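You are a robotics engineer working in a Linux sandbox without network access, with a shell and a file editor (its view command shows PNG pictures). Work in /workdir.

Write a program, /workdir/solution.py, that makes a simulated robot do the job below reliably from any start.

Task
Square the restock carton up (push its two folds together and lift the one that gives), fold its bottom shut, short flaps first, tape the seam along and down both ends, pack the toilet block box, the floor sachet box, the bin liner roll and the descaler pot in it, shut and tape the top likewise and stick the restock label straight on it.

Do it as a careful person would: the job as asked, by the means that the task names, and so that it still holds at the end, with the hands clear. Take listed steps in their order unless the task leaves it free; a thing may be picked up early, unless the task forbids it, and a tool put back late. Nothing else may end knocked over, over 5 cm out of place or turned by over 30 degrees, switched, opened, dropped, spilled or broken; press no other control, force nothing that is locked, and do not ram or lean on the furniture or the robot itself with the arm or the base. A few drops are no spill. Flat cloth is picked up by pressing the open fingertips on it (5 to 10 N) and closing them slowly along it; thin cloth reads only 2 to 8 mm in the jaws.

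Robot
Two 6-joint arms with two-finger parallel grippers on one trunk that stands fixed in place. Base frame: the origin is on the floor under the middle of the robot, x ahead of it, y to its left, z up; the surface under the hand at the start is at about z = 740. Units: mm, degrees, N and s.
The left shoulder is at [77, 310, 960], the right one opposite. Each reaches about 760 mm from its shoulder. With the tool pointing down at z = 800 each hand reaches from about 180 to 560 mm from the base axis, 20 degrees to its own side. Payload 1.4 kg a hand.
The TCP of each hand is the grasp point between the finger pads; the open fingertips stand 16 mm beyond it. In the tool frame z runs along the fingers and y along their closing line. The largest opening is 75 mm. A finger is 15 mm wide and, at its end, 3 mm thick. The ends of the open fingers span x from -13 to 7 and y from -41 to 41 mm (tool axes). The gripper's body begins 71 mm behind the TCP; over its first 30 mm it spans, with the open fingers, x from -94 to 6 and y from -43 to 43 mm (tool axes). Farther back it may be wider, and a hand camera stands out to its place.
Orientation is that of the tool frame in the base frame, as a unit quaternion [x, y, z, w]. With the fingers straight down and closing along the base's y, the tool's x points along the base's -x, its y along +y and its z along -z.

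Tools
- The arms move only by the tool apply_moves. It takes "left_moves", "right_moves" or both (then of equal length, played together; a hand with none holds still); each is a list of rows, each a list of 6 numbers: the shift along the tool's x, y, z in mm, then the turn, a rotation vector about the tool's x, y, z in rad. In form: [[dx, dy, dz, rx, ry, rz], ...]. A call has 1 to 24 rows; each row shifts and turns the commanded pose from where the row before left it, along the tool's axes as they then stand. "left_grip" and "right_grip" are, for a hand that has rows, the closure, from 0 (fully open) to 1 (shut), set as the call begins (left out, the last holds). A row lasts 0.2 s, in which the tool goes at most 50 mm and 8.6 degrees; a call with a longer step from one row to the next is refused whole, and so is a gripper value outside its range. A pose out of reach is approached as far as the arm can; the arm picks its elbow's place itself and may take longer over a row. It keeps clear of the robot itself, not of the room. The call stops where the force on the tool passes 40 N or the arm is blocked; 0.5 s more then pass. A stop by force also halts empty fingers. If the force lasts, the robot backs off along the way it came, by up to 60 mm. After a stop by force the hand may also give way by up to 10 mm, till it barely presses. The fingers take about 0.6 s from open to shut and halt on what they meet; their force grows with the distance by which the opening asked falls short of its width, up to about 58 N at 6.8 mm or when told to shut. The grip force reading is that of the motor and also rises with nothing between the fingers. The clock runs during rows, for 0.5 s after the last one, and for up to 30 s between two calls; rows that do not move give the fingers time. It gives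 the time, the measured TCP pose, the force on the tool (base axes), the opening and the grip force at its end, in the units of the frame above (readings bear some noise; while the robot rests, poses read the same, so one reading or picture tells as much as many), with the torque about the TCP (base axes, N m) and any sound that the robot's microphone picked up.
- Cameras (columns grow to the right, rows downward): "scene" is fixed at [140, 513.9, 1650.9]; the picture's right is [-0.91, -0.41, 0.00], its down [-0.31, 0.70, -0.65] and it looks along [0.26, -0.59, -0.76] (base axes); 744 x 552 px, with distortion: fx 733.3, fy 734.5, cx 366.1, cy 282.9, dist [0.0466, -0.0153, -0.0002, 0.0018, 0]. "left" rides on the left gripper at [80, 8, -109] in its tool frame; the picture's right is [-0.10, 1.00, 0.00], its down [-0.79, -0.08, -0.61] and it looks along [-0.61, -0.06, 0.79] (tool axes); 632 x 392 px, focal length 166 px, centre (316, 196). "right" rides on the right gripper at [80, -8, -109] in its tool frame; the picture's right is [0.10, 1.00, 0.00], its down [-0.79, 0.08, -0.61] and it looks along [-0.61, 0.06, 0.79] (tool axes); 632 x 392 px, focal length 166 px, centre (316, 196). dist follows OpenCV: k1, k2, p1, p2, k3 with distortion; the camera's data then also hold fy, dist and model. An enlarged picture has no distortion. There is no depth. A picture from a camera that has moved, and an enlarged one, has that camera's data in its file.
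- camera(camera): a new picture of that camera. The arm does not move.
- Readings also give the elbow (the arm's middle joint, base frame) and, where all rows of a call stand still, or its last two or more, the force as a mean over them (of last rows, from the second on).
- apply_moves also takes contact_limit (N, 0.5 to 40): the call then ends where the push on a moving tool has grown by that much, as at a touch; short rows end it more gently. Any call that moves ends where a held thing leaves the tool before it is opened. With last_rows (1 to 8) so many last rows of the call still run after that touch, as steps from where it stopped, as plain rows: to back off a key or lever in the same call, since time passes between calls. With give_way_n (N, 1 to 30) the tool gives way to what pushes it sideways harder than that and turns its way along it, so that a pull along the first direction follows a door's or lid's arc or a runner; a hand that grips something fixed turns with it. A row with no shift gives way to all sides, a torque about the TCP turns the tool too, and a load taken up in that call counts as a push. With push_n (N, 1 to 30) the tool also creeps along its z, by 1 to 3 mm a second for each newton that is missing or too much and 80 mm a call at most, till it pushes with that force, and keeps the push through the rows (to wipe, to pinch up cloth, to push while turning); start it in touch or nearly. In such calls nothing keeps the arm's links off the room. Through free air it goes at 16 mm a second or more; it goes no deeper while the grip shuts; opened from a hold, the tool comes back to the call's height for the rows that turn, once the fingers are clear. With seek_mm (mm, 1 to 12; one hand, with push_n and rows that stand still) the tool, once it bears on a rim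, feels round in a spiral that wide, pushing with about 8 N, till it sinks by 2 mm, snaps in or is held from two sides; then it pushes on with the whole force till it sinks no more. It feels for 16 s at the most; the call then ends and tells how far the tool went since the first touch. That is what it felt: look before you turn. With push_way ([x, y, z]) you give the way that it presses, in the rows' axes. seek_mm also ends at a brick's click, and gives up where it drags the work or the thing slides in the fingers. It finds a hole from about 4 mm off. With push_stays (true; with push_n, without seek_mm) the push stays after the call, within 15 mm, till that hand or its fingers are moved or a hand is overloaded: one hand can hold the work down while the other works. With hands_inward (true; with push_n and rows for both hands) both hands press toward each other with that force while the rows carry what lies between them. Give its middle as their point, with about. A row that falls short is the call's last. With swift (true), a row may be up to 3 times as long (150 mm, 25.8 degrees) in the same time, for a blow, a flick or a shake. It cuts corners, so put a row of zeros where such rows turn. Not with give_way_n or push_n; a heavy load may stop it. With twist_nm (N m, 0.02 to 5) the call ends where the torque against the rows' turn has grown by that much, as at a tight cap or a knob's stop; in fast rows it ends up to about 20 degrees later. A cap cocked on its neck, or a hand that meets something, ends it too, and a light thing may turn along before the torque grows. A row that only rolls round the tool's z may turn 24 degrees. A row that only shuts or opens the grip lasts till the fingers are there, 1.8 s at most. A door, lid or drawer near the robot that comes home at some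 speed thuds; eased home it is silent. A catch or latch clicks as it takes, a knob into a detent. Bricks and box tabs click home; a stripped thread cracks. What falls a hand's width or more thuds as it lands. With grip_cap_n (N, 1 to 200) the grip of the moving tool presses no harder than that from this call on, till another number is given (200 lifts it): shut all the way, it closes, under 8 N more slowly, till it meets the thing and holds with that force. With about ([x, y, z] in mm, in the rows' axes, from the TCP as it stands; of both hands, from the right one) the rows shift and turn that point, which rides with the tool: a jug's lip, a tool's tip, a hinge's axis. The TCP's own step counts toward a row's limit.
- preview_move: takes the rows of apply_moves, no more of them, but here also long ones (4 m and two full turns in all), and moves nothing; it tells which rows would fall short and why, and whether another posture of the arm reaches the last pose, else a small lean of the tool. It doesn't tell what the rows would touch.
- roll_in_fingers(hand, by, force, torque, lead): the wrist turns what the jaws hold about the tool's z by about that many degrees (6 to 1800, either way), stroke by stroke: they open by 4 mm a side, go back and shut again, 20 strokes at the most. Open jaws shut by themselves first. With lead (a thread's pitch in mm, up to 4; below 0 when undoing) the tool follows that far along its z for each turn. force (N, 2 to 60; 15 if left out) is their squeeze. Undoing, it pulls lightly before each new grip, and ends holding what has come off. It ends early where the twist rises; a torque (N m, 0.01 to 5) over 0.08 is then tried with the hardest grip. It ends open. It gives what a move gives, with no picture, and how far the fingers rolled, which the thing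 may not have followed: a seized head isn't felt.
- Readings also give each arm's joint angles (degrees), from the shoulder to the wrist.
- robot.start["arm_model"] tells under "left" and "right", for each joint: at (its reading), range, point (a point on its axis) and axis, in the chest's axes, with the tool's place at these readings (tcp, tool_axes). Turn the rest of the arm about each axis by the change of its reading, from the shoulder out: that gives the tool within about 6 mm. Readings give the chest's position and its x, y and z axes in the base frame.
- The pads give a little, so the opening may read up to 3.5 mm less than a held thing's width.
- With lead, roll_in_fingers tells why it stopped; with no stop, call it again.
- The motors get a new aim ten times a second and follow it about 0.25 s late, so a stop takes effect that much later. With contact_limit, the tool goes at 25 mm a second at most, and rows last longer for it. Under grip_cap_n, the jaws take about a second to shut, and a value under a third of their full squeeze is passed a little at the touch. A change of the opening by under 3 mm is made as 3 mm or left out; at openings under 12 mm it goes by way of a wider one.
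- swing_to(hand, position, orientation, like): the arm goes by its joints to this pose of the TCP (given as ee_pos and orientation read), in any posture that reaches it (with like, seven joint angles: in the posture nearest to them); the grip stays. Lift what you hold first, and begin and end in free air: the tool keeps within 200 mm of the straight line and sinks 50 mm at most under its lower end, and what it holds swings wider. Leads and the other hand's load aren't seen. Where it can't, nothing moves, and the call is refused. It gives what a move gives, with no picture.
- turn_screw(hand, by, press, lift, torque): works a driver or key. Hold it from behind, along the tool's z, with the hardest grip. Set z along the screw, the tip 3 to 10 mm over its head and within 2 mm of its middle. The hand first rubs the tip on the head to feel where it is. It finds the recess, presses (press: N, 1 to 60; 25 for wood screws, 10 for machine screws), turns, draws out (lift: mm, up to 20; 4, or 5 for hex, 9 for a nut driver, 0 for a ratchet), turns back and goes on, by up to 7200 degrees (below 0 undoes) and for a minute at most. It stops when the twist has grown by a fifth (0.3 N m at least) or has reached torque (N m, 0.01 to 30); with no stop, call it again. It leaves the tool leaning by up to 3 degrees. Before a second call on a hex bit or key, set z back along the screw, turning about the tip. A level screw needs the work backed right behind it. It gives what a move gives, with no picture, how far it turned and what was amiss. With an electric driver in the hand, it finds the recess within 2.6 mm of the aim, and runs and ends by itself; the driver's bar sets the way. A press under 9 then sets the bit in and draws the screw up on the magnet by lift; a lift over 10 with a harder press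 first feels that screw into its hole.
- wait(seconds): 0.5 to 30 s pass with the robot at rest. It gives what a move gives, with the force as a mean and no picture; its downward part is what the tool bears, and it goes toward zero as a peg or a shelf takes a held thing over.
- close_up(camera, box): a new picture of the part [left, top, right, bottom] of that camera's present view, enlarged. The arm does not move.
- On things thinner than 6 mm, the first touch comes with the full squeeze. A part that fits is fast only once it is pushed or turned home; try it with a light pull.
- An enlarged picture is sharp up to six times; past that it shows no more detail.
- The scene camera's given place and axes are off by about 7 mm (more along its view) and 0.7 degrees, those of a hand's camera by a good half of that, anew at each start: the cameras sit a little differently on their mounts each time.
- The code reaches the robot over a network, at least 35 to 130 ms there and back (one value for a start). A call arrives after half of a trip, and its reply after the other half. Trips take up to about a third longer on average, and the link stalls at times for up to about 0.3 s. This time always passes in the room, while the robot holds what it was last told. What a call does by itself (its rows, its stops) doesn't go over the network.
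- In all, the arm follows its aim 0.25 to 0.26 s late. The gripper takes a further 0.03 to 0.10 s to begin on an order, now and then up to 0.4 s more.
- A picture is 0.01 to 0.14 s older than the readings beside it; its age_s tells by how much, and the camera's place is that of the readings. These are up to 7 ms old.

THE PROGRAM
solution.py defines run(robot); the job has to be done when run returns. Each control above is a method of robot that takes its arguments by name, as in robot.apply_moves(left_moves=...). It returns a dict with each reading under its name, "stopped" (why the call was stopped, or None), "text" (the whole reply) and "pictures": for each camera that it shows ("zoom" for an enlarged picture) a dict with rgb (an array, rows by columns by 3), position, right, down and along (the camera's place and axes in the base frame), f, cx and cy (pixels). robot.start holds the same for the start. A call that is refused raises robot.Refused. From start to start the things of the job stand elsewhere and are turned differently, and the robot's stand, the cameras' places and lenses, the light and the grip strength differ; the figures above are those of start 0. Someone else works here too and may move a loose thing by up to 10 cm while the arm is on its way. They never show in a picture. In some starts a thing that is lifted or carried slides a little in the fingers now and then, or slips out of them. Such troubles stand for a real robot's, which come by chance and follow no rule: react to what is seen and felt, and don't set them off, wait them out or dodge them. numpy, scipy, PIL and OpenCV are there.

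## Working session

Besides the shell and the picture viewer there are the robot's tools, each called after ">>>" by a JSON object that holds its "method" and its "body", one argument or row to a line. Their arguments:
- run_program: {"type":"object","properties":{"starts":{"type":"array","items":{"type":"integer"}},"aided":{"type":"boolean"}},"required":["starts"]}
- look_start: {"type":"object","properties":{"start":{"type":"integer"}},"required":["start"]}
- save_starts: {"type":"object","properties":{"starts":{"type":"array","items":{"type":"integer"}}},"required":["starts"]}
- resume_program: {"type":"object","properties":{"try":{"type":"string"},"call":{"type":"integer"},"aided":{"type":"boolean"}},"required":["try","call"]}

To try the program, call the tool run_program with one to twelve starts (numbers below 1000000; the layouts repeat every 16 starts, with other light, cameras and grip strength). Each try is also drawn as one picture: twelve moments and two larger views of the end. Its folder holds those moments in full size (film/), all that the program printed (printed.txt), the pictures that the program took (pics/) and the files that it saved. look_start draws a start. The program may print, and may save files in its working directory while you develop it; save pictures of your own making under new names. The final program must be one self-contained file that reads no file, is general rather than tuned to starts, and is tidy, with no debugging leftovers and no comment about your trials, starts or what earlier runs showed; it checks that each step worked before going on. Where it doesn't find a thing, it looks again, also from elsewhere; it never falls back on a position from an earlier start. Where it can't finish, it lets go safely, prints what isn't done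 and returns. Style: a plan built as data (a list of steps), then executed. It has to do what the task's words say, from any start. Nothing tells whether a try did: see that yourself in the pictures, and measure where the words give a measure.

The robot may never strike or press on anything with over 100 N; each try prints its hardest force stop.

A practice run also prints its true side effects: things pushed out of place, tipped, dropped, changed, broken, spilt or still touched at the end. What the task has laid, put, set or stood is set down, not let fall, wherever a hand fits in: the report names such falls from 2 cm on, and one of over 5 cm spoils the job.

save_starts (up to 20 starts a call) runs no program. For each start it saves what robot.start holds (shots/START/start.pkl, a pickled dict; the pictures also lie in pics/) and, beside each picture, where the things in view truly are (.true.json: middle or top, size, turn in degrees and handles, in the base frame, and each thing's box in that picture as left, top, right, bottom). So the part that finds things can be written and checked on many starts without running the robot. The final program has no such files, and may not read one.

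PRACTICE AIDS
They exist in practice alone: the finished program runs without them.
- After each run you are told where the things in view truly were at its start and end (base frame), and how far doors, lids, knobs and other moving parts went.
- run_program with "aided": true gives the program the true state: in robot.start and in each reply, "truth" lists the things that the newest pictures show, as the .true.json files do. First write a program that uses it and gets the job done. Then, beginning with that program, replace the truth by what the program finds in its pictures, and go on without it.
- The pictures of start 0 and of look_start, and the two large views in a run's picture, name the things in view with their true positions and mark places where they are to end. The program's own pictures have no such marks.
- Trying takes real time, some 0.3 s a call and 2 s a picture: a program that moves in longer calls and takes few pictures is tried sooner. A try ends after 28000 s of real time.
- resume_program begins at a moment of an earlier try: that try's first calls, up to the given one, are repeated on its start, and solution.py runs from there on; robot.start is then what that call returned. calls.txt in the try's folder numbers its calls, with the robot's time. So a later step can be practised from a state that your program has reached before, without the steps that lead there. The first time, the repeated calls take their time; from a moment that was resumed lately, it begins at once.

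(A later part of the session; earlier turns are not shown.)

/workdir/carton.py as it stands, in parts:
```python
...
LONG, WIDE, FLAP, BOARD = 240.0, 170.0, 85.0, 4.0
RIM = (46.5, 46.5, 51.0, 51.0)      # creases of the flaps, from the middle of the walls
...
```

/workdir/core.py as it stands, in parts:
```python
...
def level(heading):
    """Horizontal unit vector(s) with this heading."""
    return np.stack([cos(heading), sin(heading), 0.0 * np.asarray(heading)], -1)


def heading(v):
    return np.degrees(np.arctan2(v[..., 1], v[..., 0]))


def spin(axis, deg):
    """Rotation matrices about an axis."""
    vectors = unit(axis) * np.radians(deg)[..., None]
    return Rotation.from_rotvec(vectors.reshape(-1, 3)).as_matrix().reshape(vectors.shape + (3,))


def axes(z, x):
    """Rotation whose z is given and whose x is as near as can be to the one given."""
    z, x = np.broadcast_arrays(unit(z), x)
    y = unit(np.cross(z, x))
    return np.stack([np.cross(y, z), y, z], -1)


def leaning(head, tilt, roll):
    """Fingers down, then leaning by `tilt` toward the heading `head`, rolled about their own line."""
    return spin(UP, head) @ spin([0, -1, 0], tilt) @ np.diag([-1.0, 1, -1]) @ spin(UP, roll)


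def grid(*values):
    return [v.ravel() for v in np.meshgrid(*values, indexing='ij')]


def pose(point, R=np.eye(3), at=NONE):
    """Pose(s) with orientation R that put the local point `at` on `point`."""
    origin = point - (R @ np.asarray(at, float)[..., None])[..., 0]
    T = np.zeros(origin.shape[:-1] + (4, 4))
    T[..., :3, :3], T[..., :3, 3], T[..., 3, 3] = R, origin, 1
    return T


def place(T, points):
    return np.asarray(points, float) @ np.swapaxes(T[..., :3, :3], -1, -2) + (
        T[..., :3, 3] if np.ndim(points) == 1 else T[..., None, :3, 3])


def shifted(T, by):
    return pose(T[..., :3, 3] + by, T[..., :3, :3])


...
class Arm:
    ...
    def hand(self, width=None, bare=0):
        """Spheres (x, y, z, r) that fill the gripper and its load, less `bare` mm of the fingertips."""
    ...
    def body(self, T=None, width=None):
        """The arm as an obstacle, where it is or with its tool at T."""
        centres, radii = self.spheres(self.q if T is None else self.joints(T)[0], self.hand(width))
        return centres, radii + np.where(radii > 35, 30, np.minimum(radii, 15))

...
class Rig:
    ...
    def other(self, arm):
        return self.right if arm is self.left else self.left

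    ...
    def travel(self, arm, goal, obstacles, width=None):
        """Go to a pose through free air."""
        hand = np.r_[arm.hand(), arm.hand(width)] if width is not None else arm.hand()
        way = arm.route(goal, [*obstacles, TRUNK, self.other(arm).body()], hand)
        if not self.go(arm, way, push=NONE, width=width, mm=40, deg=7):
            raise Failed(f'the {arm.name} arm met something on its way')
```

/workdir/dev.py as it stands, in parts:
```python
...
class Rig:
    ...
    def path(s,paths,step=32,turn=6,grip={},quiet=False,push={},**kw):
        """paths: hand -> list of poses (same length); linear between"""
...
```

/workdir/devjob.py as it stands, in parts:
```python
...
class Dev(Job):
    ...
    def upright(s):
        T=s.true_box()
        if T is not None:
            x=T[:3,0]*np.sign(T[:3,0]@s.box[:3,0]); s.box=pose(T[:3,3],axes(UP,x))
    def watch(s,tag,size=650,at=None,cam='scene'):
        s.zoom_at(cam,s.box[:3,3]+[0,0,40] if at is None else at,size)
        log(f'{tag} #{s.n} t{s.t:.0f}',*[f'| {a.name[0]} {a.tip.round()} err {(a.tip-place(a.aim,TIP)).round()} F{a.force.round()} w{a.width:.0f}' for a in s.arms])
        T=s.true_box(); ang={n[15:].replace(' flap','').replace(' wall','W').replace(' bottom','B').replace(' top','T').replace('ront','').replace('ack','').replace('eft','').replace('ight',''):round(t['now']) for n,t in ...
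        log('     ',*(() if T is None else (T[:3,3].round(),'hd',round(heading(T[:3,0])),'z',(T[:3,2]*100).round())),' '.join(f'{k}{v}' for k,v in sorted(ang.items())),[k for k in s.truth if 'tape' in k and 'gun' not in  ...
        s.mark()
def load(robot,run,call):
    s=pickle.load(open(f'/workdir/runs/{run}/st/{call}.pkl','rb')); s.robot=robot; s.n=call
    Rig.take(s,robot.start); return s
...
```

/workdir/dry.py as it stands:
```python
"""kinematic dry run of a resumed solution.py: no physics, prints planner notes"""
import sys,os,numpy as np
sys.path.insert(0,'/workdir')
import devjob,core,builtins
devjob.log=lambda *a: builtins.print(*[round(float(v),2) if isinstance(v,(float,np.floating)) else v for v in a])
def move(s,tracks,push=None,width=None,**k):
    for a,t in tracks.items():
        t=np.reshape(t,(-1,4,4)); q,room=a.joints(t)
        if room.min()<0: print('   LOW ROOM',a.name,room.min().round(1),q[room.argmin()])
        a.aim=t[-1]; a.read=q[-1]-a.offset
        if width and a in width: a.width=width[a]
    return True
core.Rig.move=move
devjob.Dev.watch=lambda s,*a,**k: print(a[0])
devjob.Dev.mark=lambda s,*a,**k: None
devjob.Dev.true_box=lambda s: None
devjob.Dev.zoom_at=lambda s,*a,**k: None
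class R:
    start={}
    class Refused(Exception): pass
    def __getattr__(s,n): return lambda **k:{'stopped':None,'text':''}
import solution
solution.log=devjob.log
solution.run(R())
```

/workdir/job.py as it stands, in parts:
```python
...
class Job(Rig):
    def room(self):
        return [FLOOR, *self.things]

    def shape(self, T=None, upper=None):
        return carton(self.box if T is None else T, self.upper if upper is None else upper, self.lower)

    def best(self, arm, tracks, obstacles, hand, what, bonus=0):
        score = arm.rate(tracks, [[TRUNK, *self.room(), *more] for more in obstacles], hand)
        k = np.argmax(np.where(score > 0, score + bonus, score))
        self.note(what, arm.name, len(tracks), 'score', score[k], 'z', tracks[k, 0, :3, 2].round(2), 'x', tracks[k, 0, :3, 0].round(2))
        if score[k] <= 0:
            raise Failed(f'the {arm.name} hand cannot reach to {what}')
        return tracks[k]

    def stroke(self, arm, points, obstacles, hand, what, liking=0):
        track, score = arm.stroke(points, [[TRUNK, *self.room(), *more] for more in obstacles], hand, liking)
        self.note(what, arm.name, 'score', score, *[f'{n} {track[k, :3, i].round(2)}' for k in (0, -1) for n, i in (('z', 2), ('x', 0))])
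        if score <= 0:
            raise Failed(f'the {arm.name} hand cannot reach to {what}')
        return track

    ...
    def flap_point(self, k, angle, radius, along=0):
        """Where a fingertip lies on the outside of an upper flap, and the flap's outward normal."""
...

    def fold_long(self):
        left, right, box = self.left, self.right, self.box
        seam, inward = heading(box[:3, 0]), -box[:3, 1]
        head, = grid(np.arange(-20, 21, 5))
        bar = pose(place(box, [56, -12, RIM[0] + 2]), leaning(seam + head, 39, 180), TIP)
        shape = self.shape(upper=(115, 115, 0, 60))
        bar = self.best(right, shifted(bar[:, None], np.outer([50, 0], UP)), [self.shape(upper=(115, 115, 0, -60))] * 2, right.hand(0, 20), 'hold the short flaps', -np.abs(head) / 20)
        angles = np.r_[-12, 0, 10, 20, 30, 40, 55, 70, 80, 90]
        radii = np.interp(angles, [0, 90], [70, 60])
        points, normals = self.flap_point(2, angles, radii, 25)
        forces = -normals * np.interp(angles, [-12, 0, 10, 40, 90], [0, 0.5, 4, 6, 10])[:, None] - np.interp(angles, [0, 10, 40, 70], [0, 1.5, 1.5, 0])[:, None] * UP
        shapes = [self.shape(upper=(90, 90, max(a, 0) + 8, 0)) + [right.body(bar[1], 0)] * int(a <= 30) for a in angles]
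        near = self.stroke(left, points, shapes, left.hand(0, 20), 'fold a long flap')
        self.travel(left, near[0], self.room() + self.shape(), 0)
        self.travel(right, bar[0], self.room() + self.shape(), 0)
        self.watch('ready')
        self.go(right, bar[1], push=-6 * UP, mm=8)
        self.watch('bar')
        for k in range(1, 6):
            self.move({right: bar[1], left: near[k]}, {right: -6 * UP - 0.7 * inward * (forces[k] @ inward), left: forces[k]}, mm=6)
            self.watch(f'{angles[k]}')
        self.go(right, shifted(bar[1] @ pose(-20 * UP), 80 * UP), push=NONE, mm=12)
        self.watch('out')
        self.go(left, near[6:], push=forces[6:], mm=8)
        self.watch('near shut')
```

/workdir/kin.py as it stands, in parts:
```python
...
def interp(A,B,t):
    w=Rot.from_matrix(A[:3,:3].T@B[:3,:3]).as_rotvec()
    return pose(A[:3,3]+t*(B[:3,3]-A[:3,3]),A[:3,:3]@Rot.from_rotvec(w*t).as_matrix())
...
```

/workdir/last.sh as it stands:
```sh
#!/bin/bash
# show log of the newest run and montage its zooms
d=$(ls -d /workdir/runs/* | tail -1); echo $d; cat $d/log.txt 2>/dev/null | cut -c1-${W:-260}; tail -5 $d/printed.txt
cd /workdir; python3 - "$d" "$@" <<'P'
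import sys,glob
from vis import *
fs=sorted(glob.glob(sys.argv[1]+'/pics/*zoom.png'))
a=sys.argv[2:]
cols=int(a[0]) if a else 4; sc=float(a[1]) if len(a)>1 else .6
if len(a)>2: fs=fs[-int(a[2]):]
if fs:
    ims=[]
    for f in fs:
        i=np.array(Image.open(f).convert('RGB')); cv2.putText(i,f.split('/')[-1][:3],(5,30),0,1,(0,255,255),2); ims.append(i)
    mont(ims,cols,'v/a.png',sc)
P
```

>>> {"method": "resume_program", "body": {
  "try": "029_start0",
  "call": 97,
  "aided": true
}}

```text
start 0: the program ran to its end; ended at 188 s after 20 calls; force stops 0; side effects: none; picture: runs/033_start0/film.png
truly, at the start (base frame, mm): restock carton middle [420.0, -135.0, 742.0], turned -90.0 degrees; toilet block box middle [415.0, 100.0, 760.0], turned 28.0 degrees; restock carton inside top [375.0, -135.0, 828.0], turned -90.0 degrees; floor sachet box middle [458.0, 237.0, 758.0], turned 58.0 degrees; bin liner roll middle [613.0, -26.0, 758.0], turned -118.0 degrees; descaler pot middle [323.0, 236.0, 760.0], turned -176.0 degrees; restock label middle [595.0, 115.0, 815.0], turned -90.0 degrees; restock carton back bottom flap middle [326.0, -305.0, 752.0], turned to 0.0 degrees (shut 90.0, open 0.0); red tape gun middle [449.0, -571.0, 769.0], turned 10.0 degrees; restock carton back wall middle [420.0, -305.0, 752.0], turned to 178.0 degrees (shut 90.0, open 0.0); restock carton back top flap middle [514.0, -305.0, 752.0], turned to 0.0 degrees (shut 90.0, open 0.0); restock carton front bottom flap middle [326.0, -135.0, 742.0], turned to 0.0 degrees (shut 90.0, open 0.0)
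truly, at the end (base frame, mm): restock carton middle [385.0, -130.0, 876.0], turned -93.0 degrees; toilet block box middle [415.0, 100.0, 760.0], turned 28.0 degrees; restock carton inside top [471.0, -134.0, 921.0], turned -93.0 degrees; floor sachet box middle [458.0, 237.0, 758.0], turned 58.0 degrees; bin liner roll middle [615.0, -26.0, 758.0], turned -116.0 degrees; descaler pot middle [323.0, 236.0, 760.0], turned -176.0 degrees; restock label middle [595.0, 115.0, 815.0], turned -90.0 degrees; restock carton front bottom flap middle [384.0, -130.0, 970.0], turned to -0.5 degrees (shut 90.0, open 0.0); restock carton front top flap middle [384.0, -130.0, 783.0], turned to -1.2 degrees (shut 90.0, open 0.0); restock carton left bottom flap middle [473.0, -55.0, 942.0], turned to 64.7 degrees (shut 90.0, open 0.0); restock carton left wall middle [477.0, -16.0, 876.0], turned to 87.5 degrees (shut 90.0, open 0.0); restock carton back bottom flap middle [559.0, -145.0, 970.0], turned to -1.3 degrees (shut 90.0, open 0.0); restock carton left top flap middle [477.0, -16.0, 787.0], turned to 0.5 degrees (shut 90.0, open 0.0); restock carton right bottom flap middle [469.0, -217.0, 932.0], turned to 78.9 degrees (shut 90.0, open 0.0); restock carton back wall middle [558.0, -145.0, 876.0], turned to 92.5 degrees (shut 90.0, open 0.0); restock carton right wall middle [466.0, -259.0, 876.0], turned to 87.5 degrees (shut 90.0, open 0.0)
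truly, parts that move: restock carton back bottom flap turns from 90 (shut) to 0 (open) degrees: 0 at the start, -1.7 to 0 on the way, -1.3 at the end; restock carton back wall turns from 90 (shut) to 0 (open) degrees: 178 at the start, 91.7 to 178 on the way, 92.5 at the end; restock carton back top flap turns from 90 (shut) to 0 (open) degrees: 0 at the start, 0 to 2.9 on the way, 2.9 at the end; restock carton front bottom flap turns from 90 (shut) to 0 (open) degrees: 0 at the start, -1.4 to 7.1 on the way, -0.5 at the end; restock carton left bottom flap turns from 90 (shut) to 0 (open) degrees: 64.8 at the start, 64.7 to 106 on the way, 64.7 at the end; restock carton right bottom flap turns from 90 (shut) to 0 (open) degrees: 78.9 at the start, 78.9 to 109.4 on the way, 78.9 at the end; restock carton left wall turns from 90 (shut) to 0 (open) degrees: 88.3 at the start, 87.5 to 88.3 on the way, 87.5 at the end; restock carton right wall turns from 90 (shut) to 0 (open) degrees: 88.3 at the start, 87.5 to 88.3 on the way, 87.5 at the end
```

```bash
cd /workdir; ./last.sh 3 .6 9
```

```text
/workdir/runs/033_start0
   hold the short flaps right 9 score 1.25 z [-0.1  0.6 -0.8] x [-0.1  0.8  0.6]
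   fold a long flap left score 1.19 z [ 0.5 -0.5 -0.7] x [ 0.7  0.7 -0.1] z [ 0.5 -0.5 -0.7] x [ 0.7  0.7 -0.1]
ready #101 t176 | l [ 313. -134.  996.] err [-0.  0.  1.] F[ 1. -1.  1.] w0 | r [422. -85. 974.] err [-1. -0. -1.] F[-2. -1.  1.] w0
      [ 420. -142.  876.] hd 99 z [   0.    0. -100.] bB-1 bT2 bW92 fB-1 lB65 lT0 lW88 rB79 rW88 
bar #103 t178 | l [ 313. -134.  996.] err [-0.  0.  1.] F[ 0. -1.  1.] w0 | r [420. -89. 913.] err [ -3.  -4. -11.] F[1. 0. 6.] w0
      [ 420. -141.  876.] hd 99 z [   0.    0. -100.] bB-2 bT2 bW92 fB-1 lB103 lT0 lW88 rB102 rW88 
0 #105 t179 | l [ 327. -132.  996.] err [-1. -0. -1.] F[-4.  8. -3.] w0 | r [420. -89. 912.] err [ -3.  -4. -13.] F[2. 0. 4.] w0
      [ 420. -142.  876.] hd 99 z [   0.    0. -100.] bB-2 bT2 bW92 fB0 lB104 lT0 lW88 rB104 rW88 
10 #107 t180 | l [ 339. -126.  988.] err [-0.  4. -8.] F[-5.  5. -2.] w0 | r [418. -89. 910.] err [ -5.  -4. -15.] F[4. 1. 5.] w0
      [ 425. -139.  876.] hd 98 z [  -0.    0. -100.] bB-2 bT3 bW92 fB7 fT0 lB105 lT0 lW88 rB106 
20 #109 t181 | l [ 349. -122.  978.] err [ -2.   6. -15.] F[-5.  2.  1.] w0 | r [417. -89. 909.] err [ -6.  -4. -16.] F[2. 1. 4.] w0
      [ 434. -136.  876.] hd 96 z [  -1.    0. -100.] bB-1 bW92 fB7 fT0 lB105 lT0 lW88 rB107 rW88 
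30 #111 t182 | l [ 359. -115.  964.] err [ -2.  11. -23.] F[-5.  3.  1.] w0 | r [415. -90. 907.] err [ -8.  -5. -17.] F[ 6. -2.  3.] w0
      [ 446. -135.  876.] hd 92 z [  -1.    0. -100.] bB-1 bW92 fB5 fT0 lB106 lT0 lW88 rB109 rW88 
40 #113 t183 | l [ 367. -105.  946.] err [ -3.  20. -35.] F[-4.  4.  0.] w0 | r [414. -90. 907.] err [ -9.  -5. -18.] F[1. 0. 4.] w0
      [ 456. -136.  876.] hd 89 z [  -1.    0. -100.] bB-1 bW92 fB3 fT-1 lB106 lT0 lW88 rB109 rW88 
out #115 t186 | l [ 371. -102.  945.] err [  1.  23. -36.] F[-1. -0.  1.] w0 | r [ 423.  -99. 1018.] err [-1. -2. -2.] F[-2.  1. -2.] w0
      [ 460. -137.  876.] hd 88 z [  -1.    1. -100.] bB-1 bW92 fB0 fT-1 lB65 lT0 lW88 rB79 rW88 
near shut #117 t188 | l [363. -82. 859.] err [-29.  39. -73.] F[ 0. -0.  2.] w0 | r [ 423.  -99. 1019.] err [-1. -2. -2.] F[-0.  1. -3.] w0
      [ 471. -137.  876.] hd 87 z [  -1.    1. -100.] bB-1 bW92 fB0 fT-1 lB65 lT0 lW88 rB79 rW88 
```

View /workdir/v/a.png

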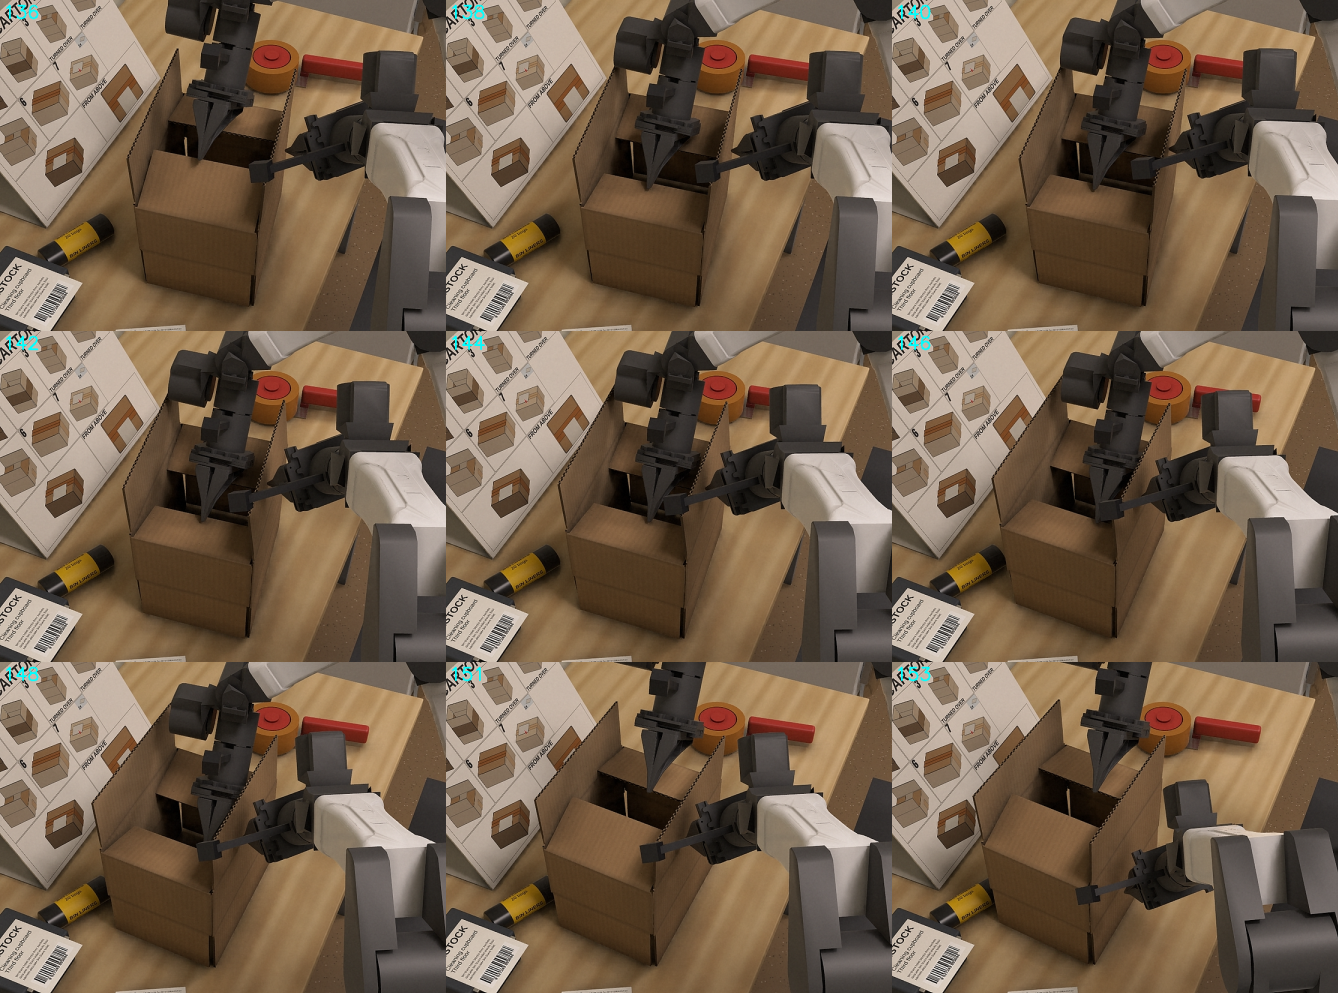

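```bash
cd /workdir; python3 - <<'E'
s=open('job.py').read()
s=s[:s.index("    def fold_long(self):")]+'''    def flap_frame(self, k, angle):
        """Frame on the crease of an upper flap: z up the flap, x out of its outer face."""
        out = level([0, 180, 90, -90][k])
        hinge = pose(out * (LONG, WIDE)[k // 2] / 2 + UP * RIM[k], axes(UP, out))
        return self.box @ hinge @ pose(NONE, spin([0, -1, 0], angle))

    def start_long(self):
        """Hold both short flaps down with the right hand while the left bends the near flap over them."""
        left, right, box = self.left, self.right, self.box
        head, = grid(np.arange(-20, 21, 5))
        bar = pose(place(box, [56, -15, RIM[0] + 2]), leaning(heading(box[:3, 0]) + head, 39, 180), TIP)
        bar = self.best(right, shifted(bar[:, None], np.outer([50, 0], UP)), [self.shape(upper=(115, 115, 0, -60))] * 2,
                        right.hand(0, 20), 'hold the short flaps', -np.abs(head) / 20)
        angles = np.array([0, 0, 12, 25, 40, 55, 55])
        frames = self.flap_frame(2, angles)
        skew, flip = grid(np.arange(20, 91, 10), [1, -1])
        jaws = spin([1, 0, 0], skew) @ axes(-UP, flip[:, None] * [0, 1, 0])
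        tracks = frames @ pose([0, -98, 62], jaws)[:, None]
        tracks[:, [0, -1]] = tracks[:, [0, -1]] @ pose(-60 * UP)
        shapes = [self.shape(upper=(90, 90, -90, 0))[:7] + self.shape()[8:] + [right.body(bar[1], 0)] * int(a <= 40) for a in angles]
        track = self.best(left, tracks, shapes, left.hand(30, 20), 'bend a long flap')
        forces = -frames[:, :3, 2] * np.array([0, 8, 8, 8, 4, 2, 0])[:, None] - frames[:, :3, 0] * np.array([0, 0, 3.5, 3, 1.5, 1.5, 0])[:, None]
        self.travel(left, track[0], self.room() + self.shape(), 50)
        self.travel(right, bar[0], self.room() + self.shape(), 0)
        self.go(left, track[1], mm=15)
        self.go(left, track[1], width=0)
        self.watch('pinched')
        self.go(left, track[1], push=forces[1])
        self.go(right, bar[1], push=-3 * UP, mm=8)
        self.watch('bar')
        for k in range(2, 5):
            self.go(left, track[k], push=forces[k], mm=6, deg=3)
            self.watch(f'{angles[k]}')
        self.go(right, shifted(bar[1] @ pose(-20 * UP), 80 * UP), push=NONE, mm=12)
        self.go(left, track[5], push=forces[5], mm=6, deg=3)
        self.watch('out')
        self.go(left, left.aim, push=NONE, width=24)
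        self.go(left, track[6], mm=12)
        self.upper = (86, 86, 30, 0)
        self.watch('free')

    def fold_long(self, holder):
        puller = self.other(holder)
        tracks = {}
        for arm, k, angles in ((holder, 2, np.r_[10, 30, 45, 60, 75, 90]), (puller, 3, np.r_[-12, 0, 15, 30, 45, 60, 75, 90])):
            points, normals = self.flap_point(k, angles, np.interp(angles, [0, 90], [70, 60]), arm.side * (70 if k == 2 else 50))
            if k == 2:
                shapes = [self.shape(upper=(90, 90, max(a, 30) + 8, 0)) for a in angles]
            else:
                shapes = [self.shape(upper=(90, 90, 90, max(a, 0) + 8)) + [holder.body(tracks[holder][0][-1], 0)] for a in angles]
            force = np.interp(angles, [0, 15, 30, 75, 90], [0, 4, 2, 3, 12] if k == 2 else [0, 4.5, 3, 3, 6])
            tracks[arm] = self.stroke(arm, points, shapes, arm.hand(0, 20), 'fold a long flap'), -normals * force[:, None]
        for arm, upper in ((holder, (90, 90, 90, 0)), (puller, (90, 90, 90, 90))):
            track, forces = tracks[arm]
            self.travel(arm, track[0], self.room() + self.shape(), 0)
            self.go(arm, track[1:], push=forces[1:], mm=8)
            self.upper = upper
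            self.watch('shut')
        self.move({arm: shifted(arm.aim, 90 * UP) for arm in self.arms}, {arm: NONE for arm in self.arms}, mm=15)
        self.upper = (88, 88, 45, 45)
        self.watch('free')
'''
open('job.py','w').write(s)
E
cat > solution.py <<'E'
import sys; sys.path.insert(0,'/workdir')
from devjob import *
@guard
def run(robot):
    j=load(robot,'029_start0',97); j.upright(); j.upper=(65,79,0,0)
    j.start_long()
    j.fold_long(j.right)
E
python3 dry.py; sed -i 's/fold_long(j.right)/fold_long(j.left)/' solution.py; python3 dry.py | tail -7
```

```text
   hold the short flaps right 9 score 0.95 z [-0.1  0.6 -0.8] x [-0.1  0.8  0.6]
   bend a long flap left 16 score 1.04 z [ 0.1 -1.  -0.2] x [-0.   0.2 -1. ]
pinched
bar
12
25
40
out
free
   fold a long flap right score 1.62 z [ 0.4  0.  -0.9] x [-0.9  0.  -0.4] z [ 0.4  0.  -0.9] x [-0.9  0.  -0.4]
   fold a long flap left score 0.67 z [-0.1 -0.9 -0.3] x [ 0.5  0.2 -0.9] z [-0.1 -0.7 -0.7] x [ 0.5  0.6 -0.7]
shut
shut
free
out
free
   fold a long flap left score 1.59 z [ 0.2 -0.3 -0.9] x [-0.5  0.8 -0.4] z [ 0.2 -0.3 -0.9] x [-0.5  0.8 -0.4]
   fold a long flap right score 0.11 z [ 0.5  0.4 -0.8] x [-0.8 -0.2 -0.5] z [ 0.4  0.2 -0.9] x [-0.9 -0.  -0.4]
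shut
shut
free
```

```bash
cd /workdir; sed -i 's/fold_long(j.left)/fold_long(j.right)/' solution.py
```

```text
(no output)
```

>>> {"method": "resume_program", "body": {
  "try": "029_start0",
  "call": 97,
  "aided": true
}}

```text
start 0: the program ran to its end; ended at 217 s after 30 calls; force stops 0; side effects: restock carton front bottom is still touched; picture: runs/034_start0/film.png
truly, at the start (base frame, mm): restock carton middle [420.0, -135.0, 742.0], turned -90.0 degrees; toilet block box middle [415.0, 100.0, 760.0], turned 28.0 degrees; restock carton inside top [375.0, -135.0, 828.0], turned -90.0 degrees; floor sachet box middle [458.0, 237.0, 758.0], turned 58.0 degrees; bin liner roll middle [613.0, -26.0, 758.0], turned -118.0 degrees; descaler pot middle [323.0, 236.0, 760.0], turned -176.0 degrees; restock label middle [595.0, 115.0, 815.0], turned -90.0 degrees; restock carton back bottom flap middle [326.0, -305.0, 752.0], turned to 0.0 degrees (shut 90.0, open 0.0); red tape gun middle [449.0, -571.0, 769.0], turned 10.0 degrees; restock carton back wall middle [420.0, -305.0, 752.0], turned to 178.0 degrees (shut 90.0, open 0.0); restock carton back top flap middle [514.0, -305.0, 752.0], turned to 0.0 degrees (shut 90.0, open 0.0); restock carton front bottom flap middle [326.0, -135.0, 742.0], turned to 0.0 degrees (shut 90.0, open 0.0)
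truly, at the end (base frame, mm): restock carton middle [438.0, -172.0, 900.0], turned -99.0 degrees; toilet block box middle [415.0, 100.0, 760.0], turned 28.0 degrees; restock carton inside top [507.0, -196.0, 965.0], turned -99.0 degrees; floor sachet box middle [458.0, 237.0, 758.0], turned 58.0 degrees; bin liner roll middle [615.0, -26.0, 758.0], turned -116.0 degrees; descaler pot middle [323.0, 236.0, 760.0], turned -176.0 degrees; restock label middle [595.0, 115.0, 815.0], turned -90.0 degrees; restock carton front bottom flap middle [417.0, -187.0, 990.0], turned to 8.3 degrees (shut 90.0, open 0.0); restock carton left bottom flap middle [515.0, -118.0, 999.0], turned to 67.9 degrees (shut 90.0, open 0.0); restock carton left wall middle [539.0, -70.0, 948.0], turned to 90.8 degrees (shut 90.0, open 0.0); restock carton right bottom flap middle [492.0, -273.0, 958.0], turned to 79.3 degrees (shut 90.0, open 0.0); restock carton back bottom flap middle [577.0, -218.0, 1034.0], turned to -1.2 degrees (shut 90.0, open 0.0); restock carton right wall middle [503.0, -306.0, 898.0], turned to 90.8 degrees (shut 90.0, open 0.0); restock carton left top flap middle [565.0, -56.0, 863.0], turned to 0.4 degrees (shut 90.0, open 0.0); restock carton front top flap middle [466.0, -157.0, 812.0], turned to 1.3 degrees (shut 90.0, open 0.0); restock carton back wall middle [603.0, -204.0, 945.0], turned to 89.2 degrees (shut 90.0, open 0.0)
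truly, parts that move: restock carton back bottom flap turns from 90 (shut) to 0 (open) degrees: 0 at the start, -1.4 to 0 on the way, -1.2 at the end; restock carton back wall turns from 90 (shut) to 0 (open) degrees: 178 at the start, 88.8 to 178 on the way, 89.2 at the end; restock carton back top flap turns from 90 (shut) to 0 (open) degrees: 0 at the start, 0 to 2.4 on the way, 1 at the end; restock carton front bottom flap turns from 90 (shut) to 0 (open) degrees: 0 at the start, -1.4 to 53.3 on the way, 8.3 at the end; restock carton left bottom flap turns from 90 (shut) to 0 (open) degrees: 64.8 at the start, 64.8 to 98 on the way, 67.9 at the end; restock carton right bottom flap turns from 90 (shut) to 0 (open) degrees: 78.9 at the start, 78.9 to 98.3 on the way, 79.3 at the end; restock carton left wall turns from 90 (shut) to 0 (open) degrees: 88.3 at the start, 88.3 to 91.2 on the way, 90.8 at the end; restock carton right wall turns from 90 (shut) to 0 (open) degrees: 88.3 at the start, 88.3 to 91.2 on the way, 90.8 at the end
```

```bash
cd /workdir; ./last.sh 4 .5 12
```

```text
/workdir/runs/034_start0
   hold the short flaps right 9 score 1.22 z [-0.1  0.6 -0.8] x [-0.1  0.8  0.6]
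   bend a long flap left 16 score 1.27 z [ 0.2 -1.  -0.2] x [-0.   0.2 -1. ]
pinched #103 t179 | l [322. -72. 985.] err [-0. -0. -3.] F[-2.  3.  0.] w3 | r [424. -84. 973.] err [-2. -0. -2.] F[-4. -1.  1.] w0
      [ 421. -142.  876.] hd 99 z [   0.    0. -100.] bB-1 bT2 bW92 fB0 lB65 lT0 lW88 rB79 rW88 
bar #106 t182 | l [322. -72. 983.] err [-1.  0. -5.] F[-2.  3.  9.] w3 | r [424. -86. 923.] err [-2. -1. -2.] F[ 2. -1.  4.] w0
      [ 421. -142.  876.] hd 99 z [   0.    0. -100.] bB-1 bT2 bW92 fB0 lB96 lT0 lW88 rB96 rW88 
12 #108 t184 | l [337. -68. 981.] err [ 2.  2. -6.] F[-5.  4.  8.] w3 | r [425. -85. 923.] err [-1. -1. -2.] F[1. 1. 4.] w0
      [ 422. -142.  876.] hd 99 z [   0.    0. -100.] bB-1 bT2 bW92 fB12 lB96 lT0 lW88 rB96 rW88 
25 #110 t185 | l [347. -67. 978.] err [-1.  1. -4.] F[-3.  2.  8.] w3 | r [425. -85. 923.] err [-1. -1. -2.] F[0. 1. 4.] w0
      [ 422. -141.  876.] hd 99 z [   0.    0. -100.] bB-1 bT2 bW91 fB23 lB96 lT0 lW89 rB96 rW89 
40 #112 t187 | l [357. -67. 973.] err [-5. -1. -1.] F[-5.  2.  4.] w3 | r [426. -86. 921.] err [-0. -2. -4.] F[ 2. -0.  3.] w0
      [ 418. -142.  877.] hd 98 z [   0.   -0. -100.] bB-1 bT1 bW89 fB37 lB98 lT0 lW91 rB98 rW91 
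out #115 t191 | l [367. -66. 962.] err [-5. -3. -0.] F[-3.  1.  3.] w3 | r [ 426.  -99. 1019.] err [-1. -2. -2.] F[ 0.  2. -1.] w0
      [ 417. -143.  877.] hd 99 z [  -0.   -0. -100.] bB-1 bW89 fB53 fT0 lB87 lT0 lW91 rB88 rW91 
free #118 t194 | l [370.  -5. 968.] err [-1. -1.  0.] F[ 2. -3. -2.] w24 | r [ 426.  -99. 1019.] err [-1. -2. -1.] F[ 0.  0. -1.] w0
      [ 426. -114.  876.] hd 84 z [  -0.    0. -100.] bB-1 bW90 fB24 fT0 lB83 lT0 lW90 rB85 rW90 
   fold a long flap right score 1.61 z [ 0.4  0.  -0.9] x [-0.9  0.  -0.4] z [ 0.4  0.  -0.9] x [-0.9  0.  -0.4]
   fold a long flap left score 0.86 z [-0.1 -0.9 -0.3] x [ 0.2  0.3 -0.9] z [-0.1 -0.7 -0.7] x [ 0.2  0.6 -0.7]
shut #122 t204 | l [373.  -4. 967.] err [ 2. -0. -1.] F[ 3. -2. -2.] w24 | r [ 396. -219.  922.] err [-11.  -4. -10.] F[ 1.  1. 11.] w0
      [463. -89. 876.] hd 103 z [  -0.   -0. -100.] bB-1 fB28 fT-2 lB83 lT0 lW91 rB86 rT0 rW91 
shut #125 t215 | l [462. -96. 962.] err [26. -8. 30.] F[ 5.  1. 10.] w3 | r [ 365. -224.  898.] err [-42.  -9. -35.] F[-1.  1.  1.] w0
      [ 567. -203.  906.] hd 86 z [ 44.   6. -90.] bB-1 bW89 fB8 fT8 lB68 lT0 lW91 rB80 rW91 
free #127 t217 | l [ 436.  -85. 1012.] err [ -1.   4. -11.] F[ 1.  0. -2.] w3 | r [ 400. -214. 1018.] err [-7.  1. -5.] F[-5. -0. -5.] w0
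      [ 520. -187.  923.] hd 82 z [ 29.  16. -94.] bB-1 bW89 fB8 fT1 lB68 lT0 lW91 rB79 rW91 
```

View /workdir/v/a.png

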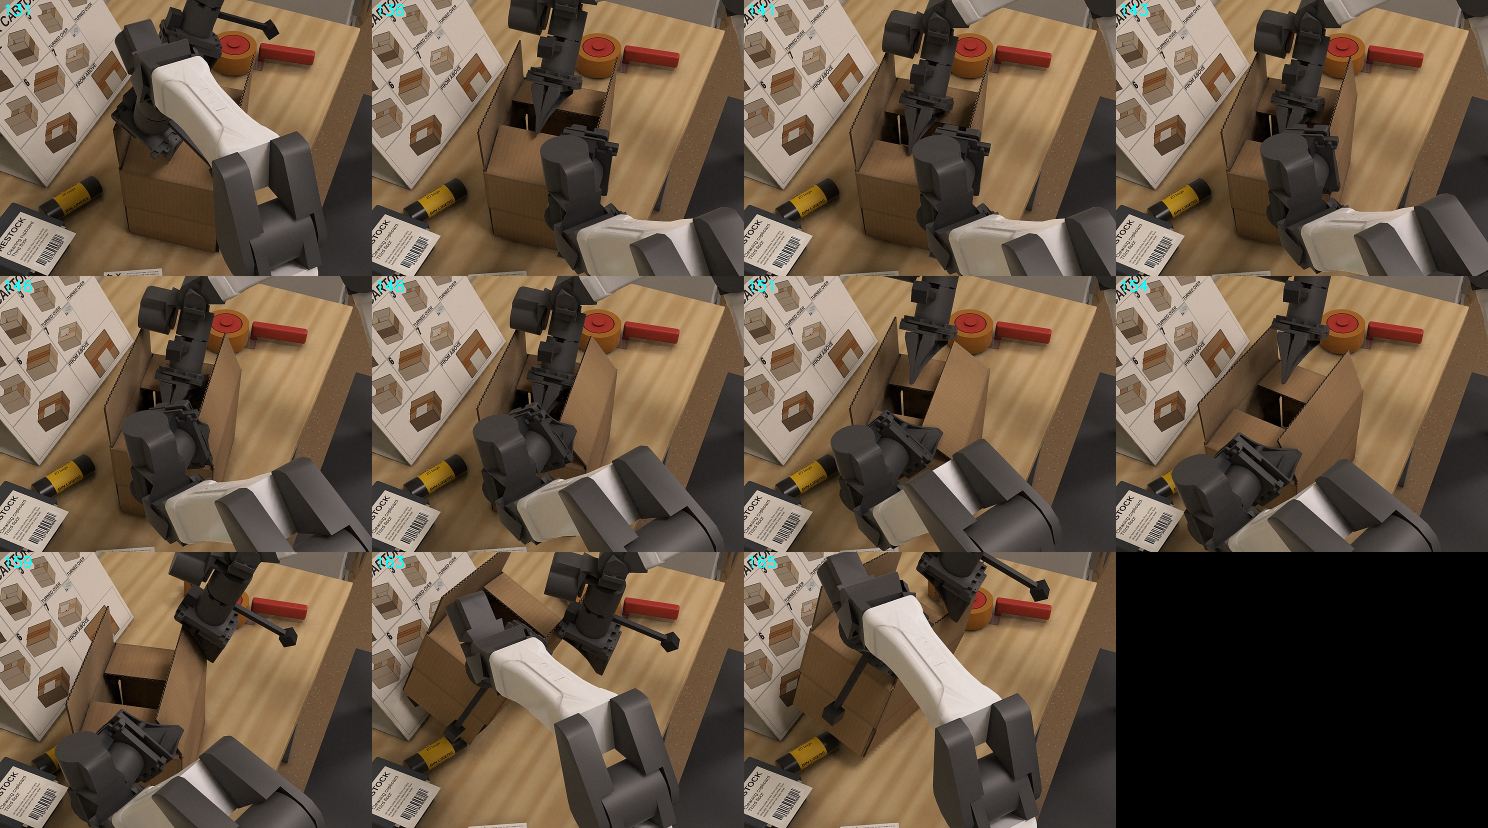

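```bash
cd /workdir; python3 - <<'E'
s=open('job.py').read()
s=s[:s.index("        self.go(right, shifted(bar[1] @ pose(-20 * UP), 80 * UP), push=NONE, mm=12)")]+'''        self.go(right, shifted(bar[1] @ pose(-20 * UP), 80 * UP), push=NONE, mm=12)
        self.go(left, track[5], push=forces[5], mm=6, deg=3)
        self.watch('out')
        self.upper = (88, 88, 55, 0)
        angles = np.r_[30, 45, 57, 70, 80, 90]
        points, normals = self.flap_point(2, angles, 62, -70)
        forces = -normals * np.array([0, 0, 2, 3, 4, 12])[:, None]
        shapes = [self.shape(upper=(90, 90, max(a, 55) + 8, 0)) + [left.body()] for a in angles]
        near = self.stroke(right, points, shapes, right.hand(0, 20), 'fold a long flap')
        self.travel(right, near[0], self.room() + self.shape(), 0)
        self.go(right, near[1:3], push=forces[1:3], mm=8)
        self.go(left, left.aim, push=NONE, width=30)
        self.watch('handed')
        self.go(left, track[6], mm=12)
        self.watch('free')
        self.go(right, near[3:], push=forces[3:], mm=8)
        self.upper = (90, 90, 90, 0)
        self.watch('near shut')
        angles = np.r_[-12, 0, 15, 30, 45, 60, 75, 90]
        points, normals = self.flap_point(3, angles, np.interp(angles, [0, 90], [70, 60]), 50)
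        shapes = [self.shape(upper=(90, 90, 90, max(a, 0) + 8)) + [right.body()] for a in angles]
        far = self.stroke(left, points, shapes, left.hand(0, 20), 'fold a long flap')
        self.travel(left, far[0], self.room() + self.shape(), 0)
        self.watch('ready')
        forces = -normals * np.interp(angles, [0, 15, 30, 75, 90], [0, 4, 3, 3, 6])[:, None]
        self.go(left, far[1:], push=forces[1:], mm=8)
        self.watch('shut')
        self.move({arm: shifted(arm.aim, 90 * UP) for arm in self.arms}, {arm: NONE for arm in self.arms}, mm=15)
        self.upper = (88, 88, 45, 45)
        self.watch('free')
'''
s=s.replace("            self.watch(f'{angles[k]}')\n","").replace("        self.watch('pinched')\n        self.go(left, track[1], push","        self.go(left, track[1], push").replace("        self.watch('bar')\n","")
open('job.py','w').write(s)
E
sed -i '/fold_long/d' solution.py; python3 dry.py
```

```text
   hold the short flaps right 9 score 0.95 z [-0.1  0.6 -0.8] x [-0.1  0.8  0.6]
   bend a long flap left 16 score 1.04 z [ 0.1 -1.  -0.2] x [-0.   0.2 -1. ]
out
   fold a long flap right score 1.86 z [ 0.4  0.  -0.9] x [-0.9  0.  -0.4] z [ 0.4  0.  -0.9] x [-0.9  0.  -0.4]
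handed
free
near shut
   fold a long flap left score 0.67 z [-0.1 -0.9 -0.3] x [ 0.5  0.2 -0.9] z [-0.1 -0.7 -0.7] x [ 0.5  0.6 -0.7]
ready
shut
free
```

>>> {"method": "resume_program", "body": {
  "try": "029_start0",
  "call": 97,
  "aided": true
}}

```text
start 0: the program ran to its end; ended at 217 s after 28 calls; force stops 0; side effects: none; picture: runs/035_start0/film.png
truly, at the start (base frame, mm): restock carton middle [420.0, -135.0, 742.0], turned -90.0 degrees; toilet block box middle [415.0, 100.0, 760.0], turned 28.0 degrees; restock carton inside top [375.0, -135.0, 828.0], turned -90.0 degrees; floor sachet box middle [458.0, 237.0, 758.0], turned 58.0 degrees; bin liner roll middle [613.0, -26.0, 758.0], turned -118.0 degrees; descaler pot middle [323.0, 236.0, 760.0], turned -176.0 degrees; restock label middle [595.0, 115.0, 815.0], turned -90.0 degrees; restock carton back bottom flap middle [326.0, -305.0, 752.0], turned to 0.0 degrees (shut 90.0, open 0.0); red tape gun middle [449.0, -571.0, 769.0], turned 10.0 degrees; restock carton back wall middle [420.0, -305.0, 752.0], turned to 178.0 degrees (shut 90.0, open 0.0); restock carton back top flap middle [514.0, -305.0, 752.0], turned to 0.0 degrees (shut 90.0, open 0.0); restock carton front bottom flap middle [326.0, -135.0, 742.0], turned to 0.0 degrees (shut 90.0, open 0.0)
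truly, at the end (base frame, mm): restock carton middle [302.0, -192.0, 876.0], turned -60.0 degrees; toilet block box middle [415.0, 100.0, 760.0], turned 28.0 degrees; restock carton inside top [378.0, -149.0, 921.0], turned -60.0 degrees; floor sachet box middle [458.0, 237.0, 758.0], turned 58.0 degrees; bin liner roll middle [615.0, -26.0, 758.0], turned -116.0 degrees; descaler pot middle [323.0, 236.0, 760.0], turned -176.0 degrees; restock label middle [595.0, 115.0, 815.0], turned -90.0 degrees; restock carton back bottom flap middle [450.0, -114.0, 970.0], turned to 8.8 degrees (shut 90.0, open 0.0); restock carton right bottom flap middle [420.0, -219.0, 925.0], turned to 87.8 degrees (shut 90.0, open 0.0); restock carton front bottom flap middle [332.0, -175.0, 953.0], turned to 52.9 degrees (shut 90.0, open 0.0); restock carton left bottom flap middle [339.0, -84.0, 924.0], turned to 88.9 degrees (shut 90.0, open 0.0); restock carton back wall middle [456.0, -111.0, 876.0], turned to 92.2 degrees (shut 90.0, open 0.0); restock carton right wall middle [440.0, -257.0, 876.0], turned to 87.8 degrees (shut 90.0, open 0.0); restock carton left wall middle [319.0, -46.0, 876.0], turned to 87.8 degrees (shut 90.0, open 0.0); restock carton back top flap middle [457.0, -111.0, 783.0], turned to -1.0 degrees (shut 90.0, open 0.0); restock carton right top flap middle [440.0, -257.0, 787.0], turned to -0.0 degrees (shut 90.0, open 0.0)
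truly, parts that move: restock carton back bottom flap turns from 90 (shut) to 0 (open) degrees: 0 at the start, -1.4 to 24.6 on the way, 8.8 at the end; restock carton back wall turns from 90 (shut) to 0 (open) degrees: 178 at the start, 88.6 to 178 on the way, 92.2 at the end; restock carton back top flap turns from 90 (shut) to 0 (open) degrees: 0 at the start, -1 to 2.7 on the way, -1 at the end; restock carton front bottom flap turns from 90 (shut) to 0 (open) degrees: 0 at the start, -1.4 to 90.3 on the way, 52.9 at the end; restock carton left bottom flap turns from 90 (shut) to 0 (open) degrees: 64.8 at the start, 64.8 to 97.8 on the way, 88.9 at the end; restock carton right bottom flap turns from 90 (shut) to 0 (open) degrees: 78.9 at the start, 78.9 to 98.2 on the way, 87.8 at the end; restock carton left wall turns from 90 (shut) to 0 (open) degrees: 88.3 at the start, 87.8 to 91.4 on the way, 87.8 at the end; restock carton right wall turns from 90 (shut) to 0 (open) degrees: 88.3 at the start, 87.8 to 91.4 on the way, 87.8 at the end
```

```bash
cd /workdir; ./last.sh 4 .5 7
```

```text
/workdir/runs/035_start0
   hold the short flaps right 9 score 1.22 z [-0.1  0.6 -0.8] x [-0.1  0.8  0.6]
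   bend a long flap left 16 score 1.27 z [ 0.2 -1.  -0.2] x [-0.   0.2 -1. ]
out #110 t191 | l [367. -66. 962.] err [-5. -3.  0.] F[-6.  2.  5.] w3 | r [ 426.  -99. 1018.] err [-1. -2. -2.] F[ 0.  0. -2.] w0
      [ 417. -143.  877.] hd 98 z [  -0.   -1. -100.] bB-1 bW89 fB53 fT0 lB86 lT0 lW91 rB89 rW91 
   fold a long flap right score 1.86 z [ 0.4  0.  -0.9] x [-0.9  0.  -0.4] z [ 0.4  0.  -0.9] x [-0.9  0.  -0.4]
handed #115 t201 | l [371. -65. 961.] err [-0. -1. -1.] F[-2.  0.  1.] w30 | r [ 395. -217.  968.] err [-1. -1.  3.] F[-5. -0.  1.] w0
      [ 421. -142.  876.] hd 99 z [  -0.   -0. -100.] bB-1 bW89 fB53 lB86 lT0 lW91 rB89 rT0 rW91 
free #117 t202 | l [372.  -5. 968.] err [ 1. -1. -0.] F[ 3. -2. -2.] w30 | r [ 396. -217.  968.] err [-1. -0.  3.] F[-6. -0.  1.] w0
      [ 422. -142.  876.] hd 99 z [  -0.   -0. -100.] bB-1 bW89 fB53 lB86 lT0 lW91 rB89 rT0 rW91 
near shut #119 t204 | l [372.  -5. 968.] err [ 1. -1. -0.] F[ 2. -2. -3.] w30 | r [ 410. -216.  932.] err [ 1. -1. -0.] F[ 3.  0. 15.] w0
      [ 423. -142.  876.] hd 99 z [  -1.   -1. -100.] bB-1 bW89 fB90 fT3 lB90 lW91 rB90 rT0 rW91 
   fold a long flap left score 0.86 z [-0.1 -0.9 -0.3] x [ 0.2  0.3 -0.9] z [-0.1 -0.7 -0.7] x [ 0.2  0.6 -0.7]
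ready #121 t210 | l [514. -76. 996.] err [-1. -0.  1.] F[-14.   4.  -3.] w0 | r [ 410. -216.  932.] err [ 1. -1. -0.] F[ 2.  1. 15.] w0
      [ 423. -142.  876.] hd 99 z [  -1.   -1. -100.] bB-1 bW89 fB90 fT2 lB90 lW91 rB90 rT0 rW91 
shut #123 t215 | l [473. -85. 966.] err [36.  3. 34.] F[ 4.  3. 12.] w0 | r [ 399. -217.  931.] err [-10.  -2.  -1.] F[-2.  0. 16.] w0
      [ 410. -143.  876.] hd 101 z [  -0.   -0. -100.] bB25 bW89 fB90 fT9 lB90 lW91 rB90 rT0 rW91 
free #125 t217 | l [ 439.  -88. 1021.] err [ 2.  1. -2.] F[ 6. -4.  4.] w0 | r [ 408. -216. 1022.] err [-1. -1.  0.] F[-5. -2. -4.] w0
      [ 380. -152.  876.] hd 119 z [   1.    0. -100.] bB9 bT-1 bW92 fB53 lB89 lT0 lW88 rB88 rT0 rW88 
```

View /workdir/v/a.png

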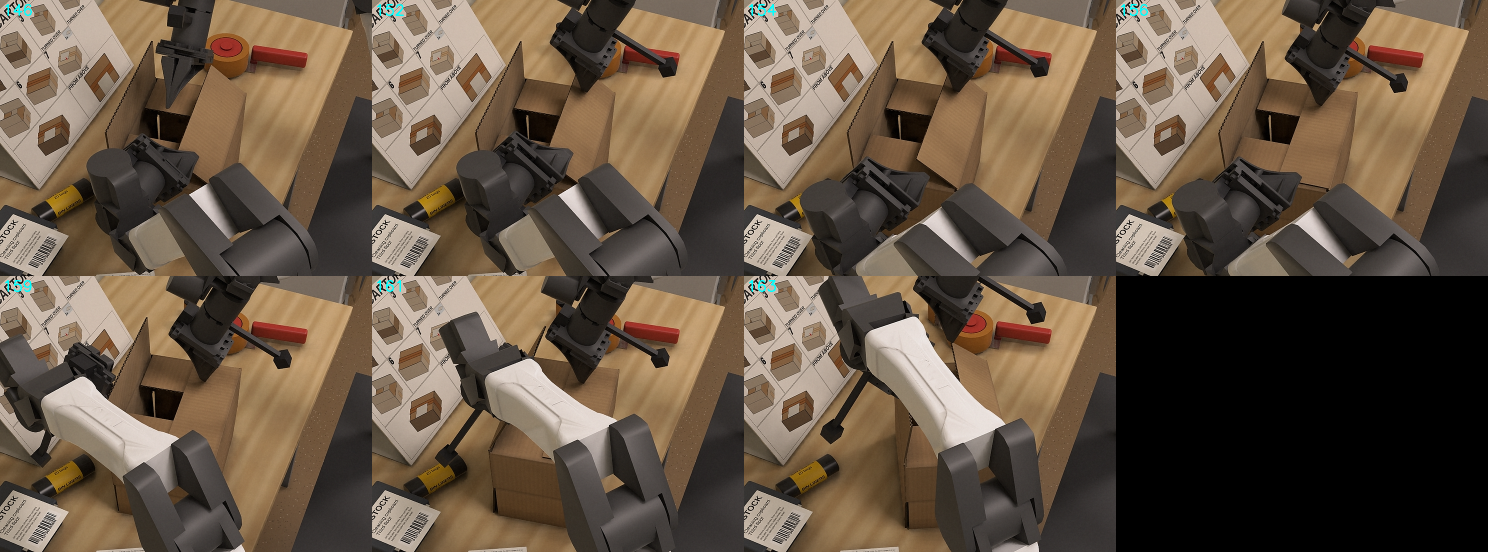

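```bash
cd /workdir; ls runs/035_start0/film; tail -12 runs/035_start0/calls.txt | cut -c1-200
```

```text
00_163s.png
01_163s.png
02_175s.png
03_175s.png
04_185s.png
05_185s.png
06_197s.png
07_197s.png
08_210s.png
09_210s.png
10_217s.png
11_217s.png
114 200.7 s apply_moves
115 200.7 s close_up
116 202.3 s apply_moves
117 202.3 s close_up
118 204.5 s apply_moves
119 204.6 s close_up
120 210.4 s apply_moves
121 210.5 s close_up
122 215.1 s apply_moves
123 215.1 s close_up
124 217.1 s apply_moves
125 217.1 s close_up
```

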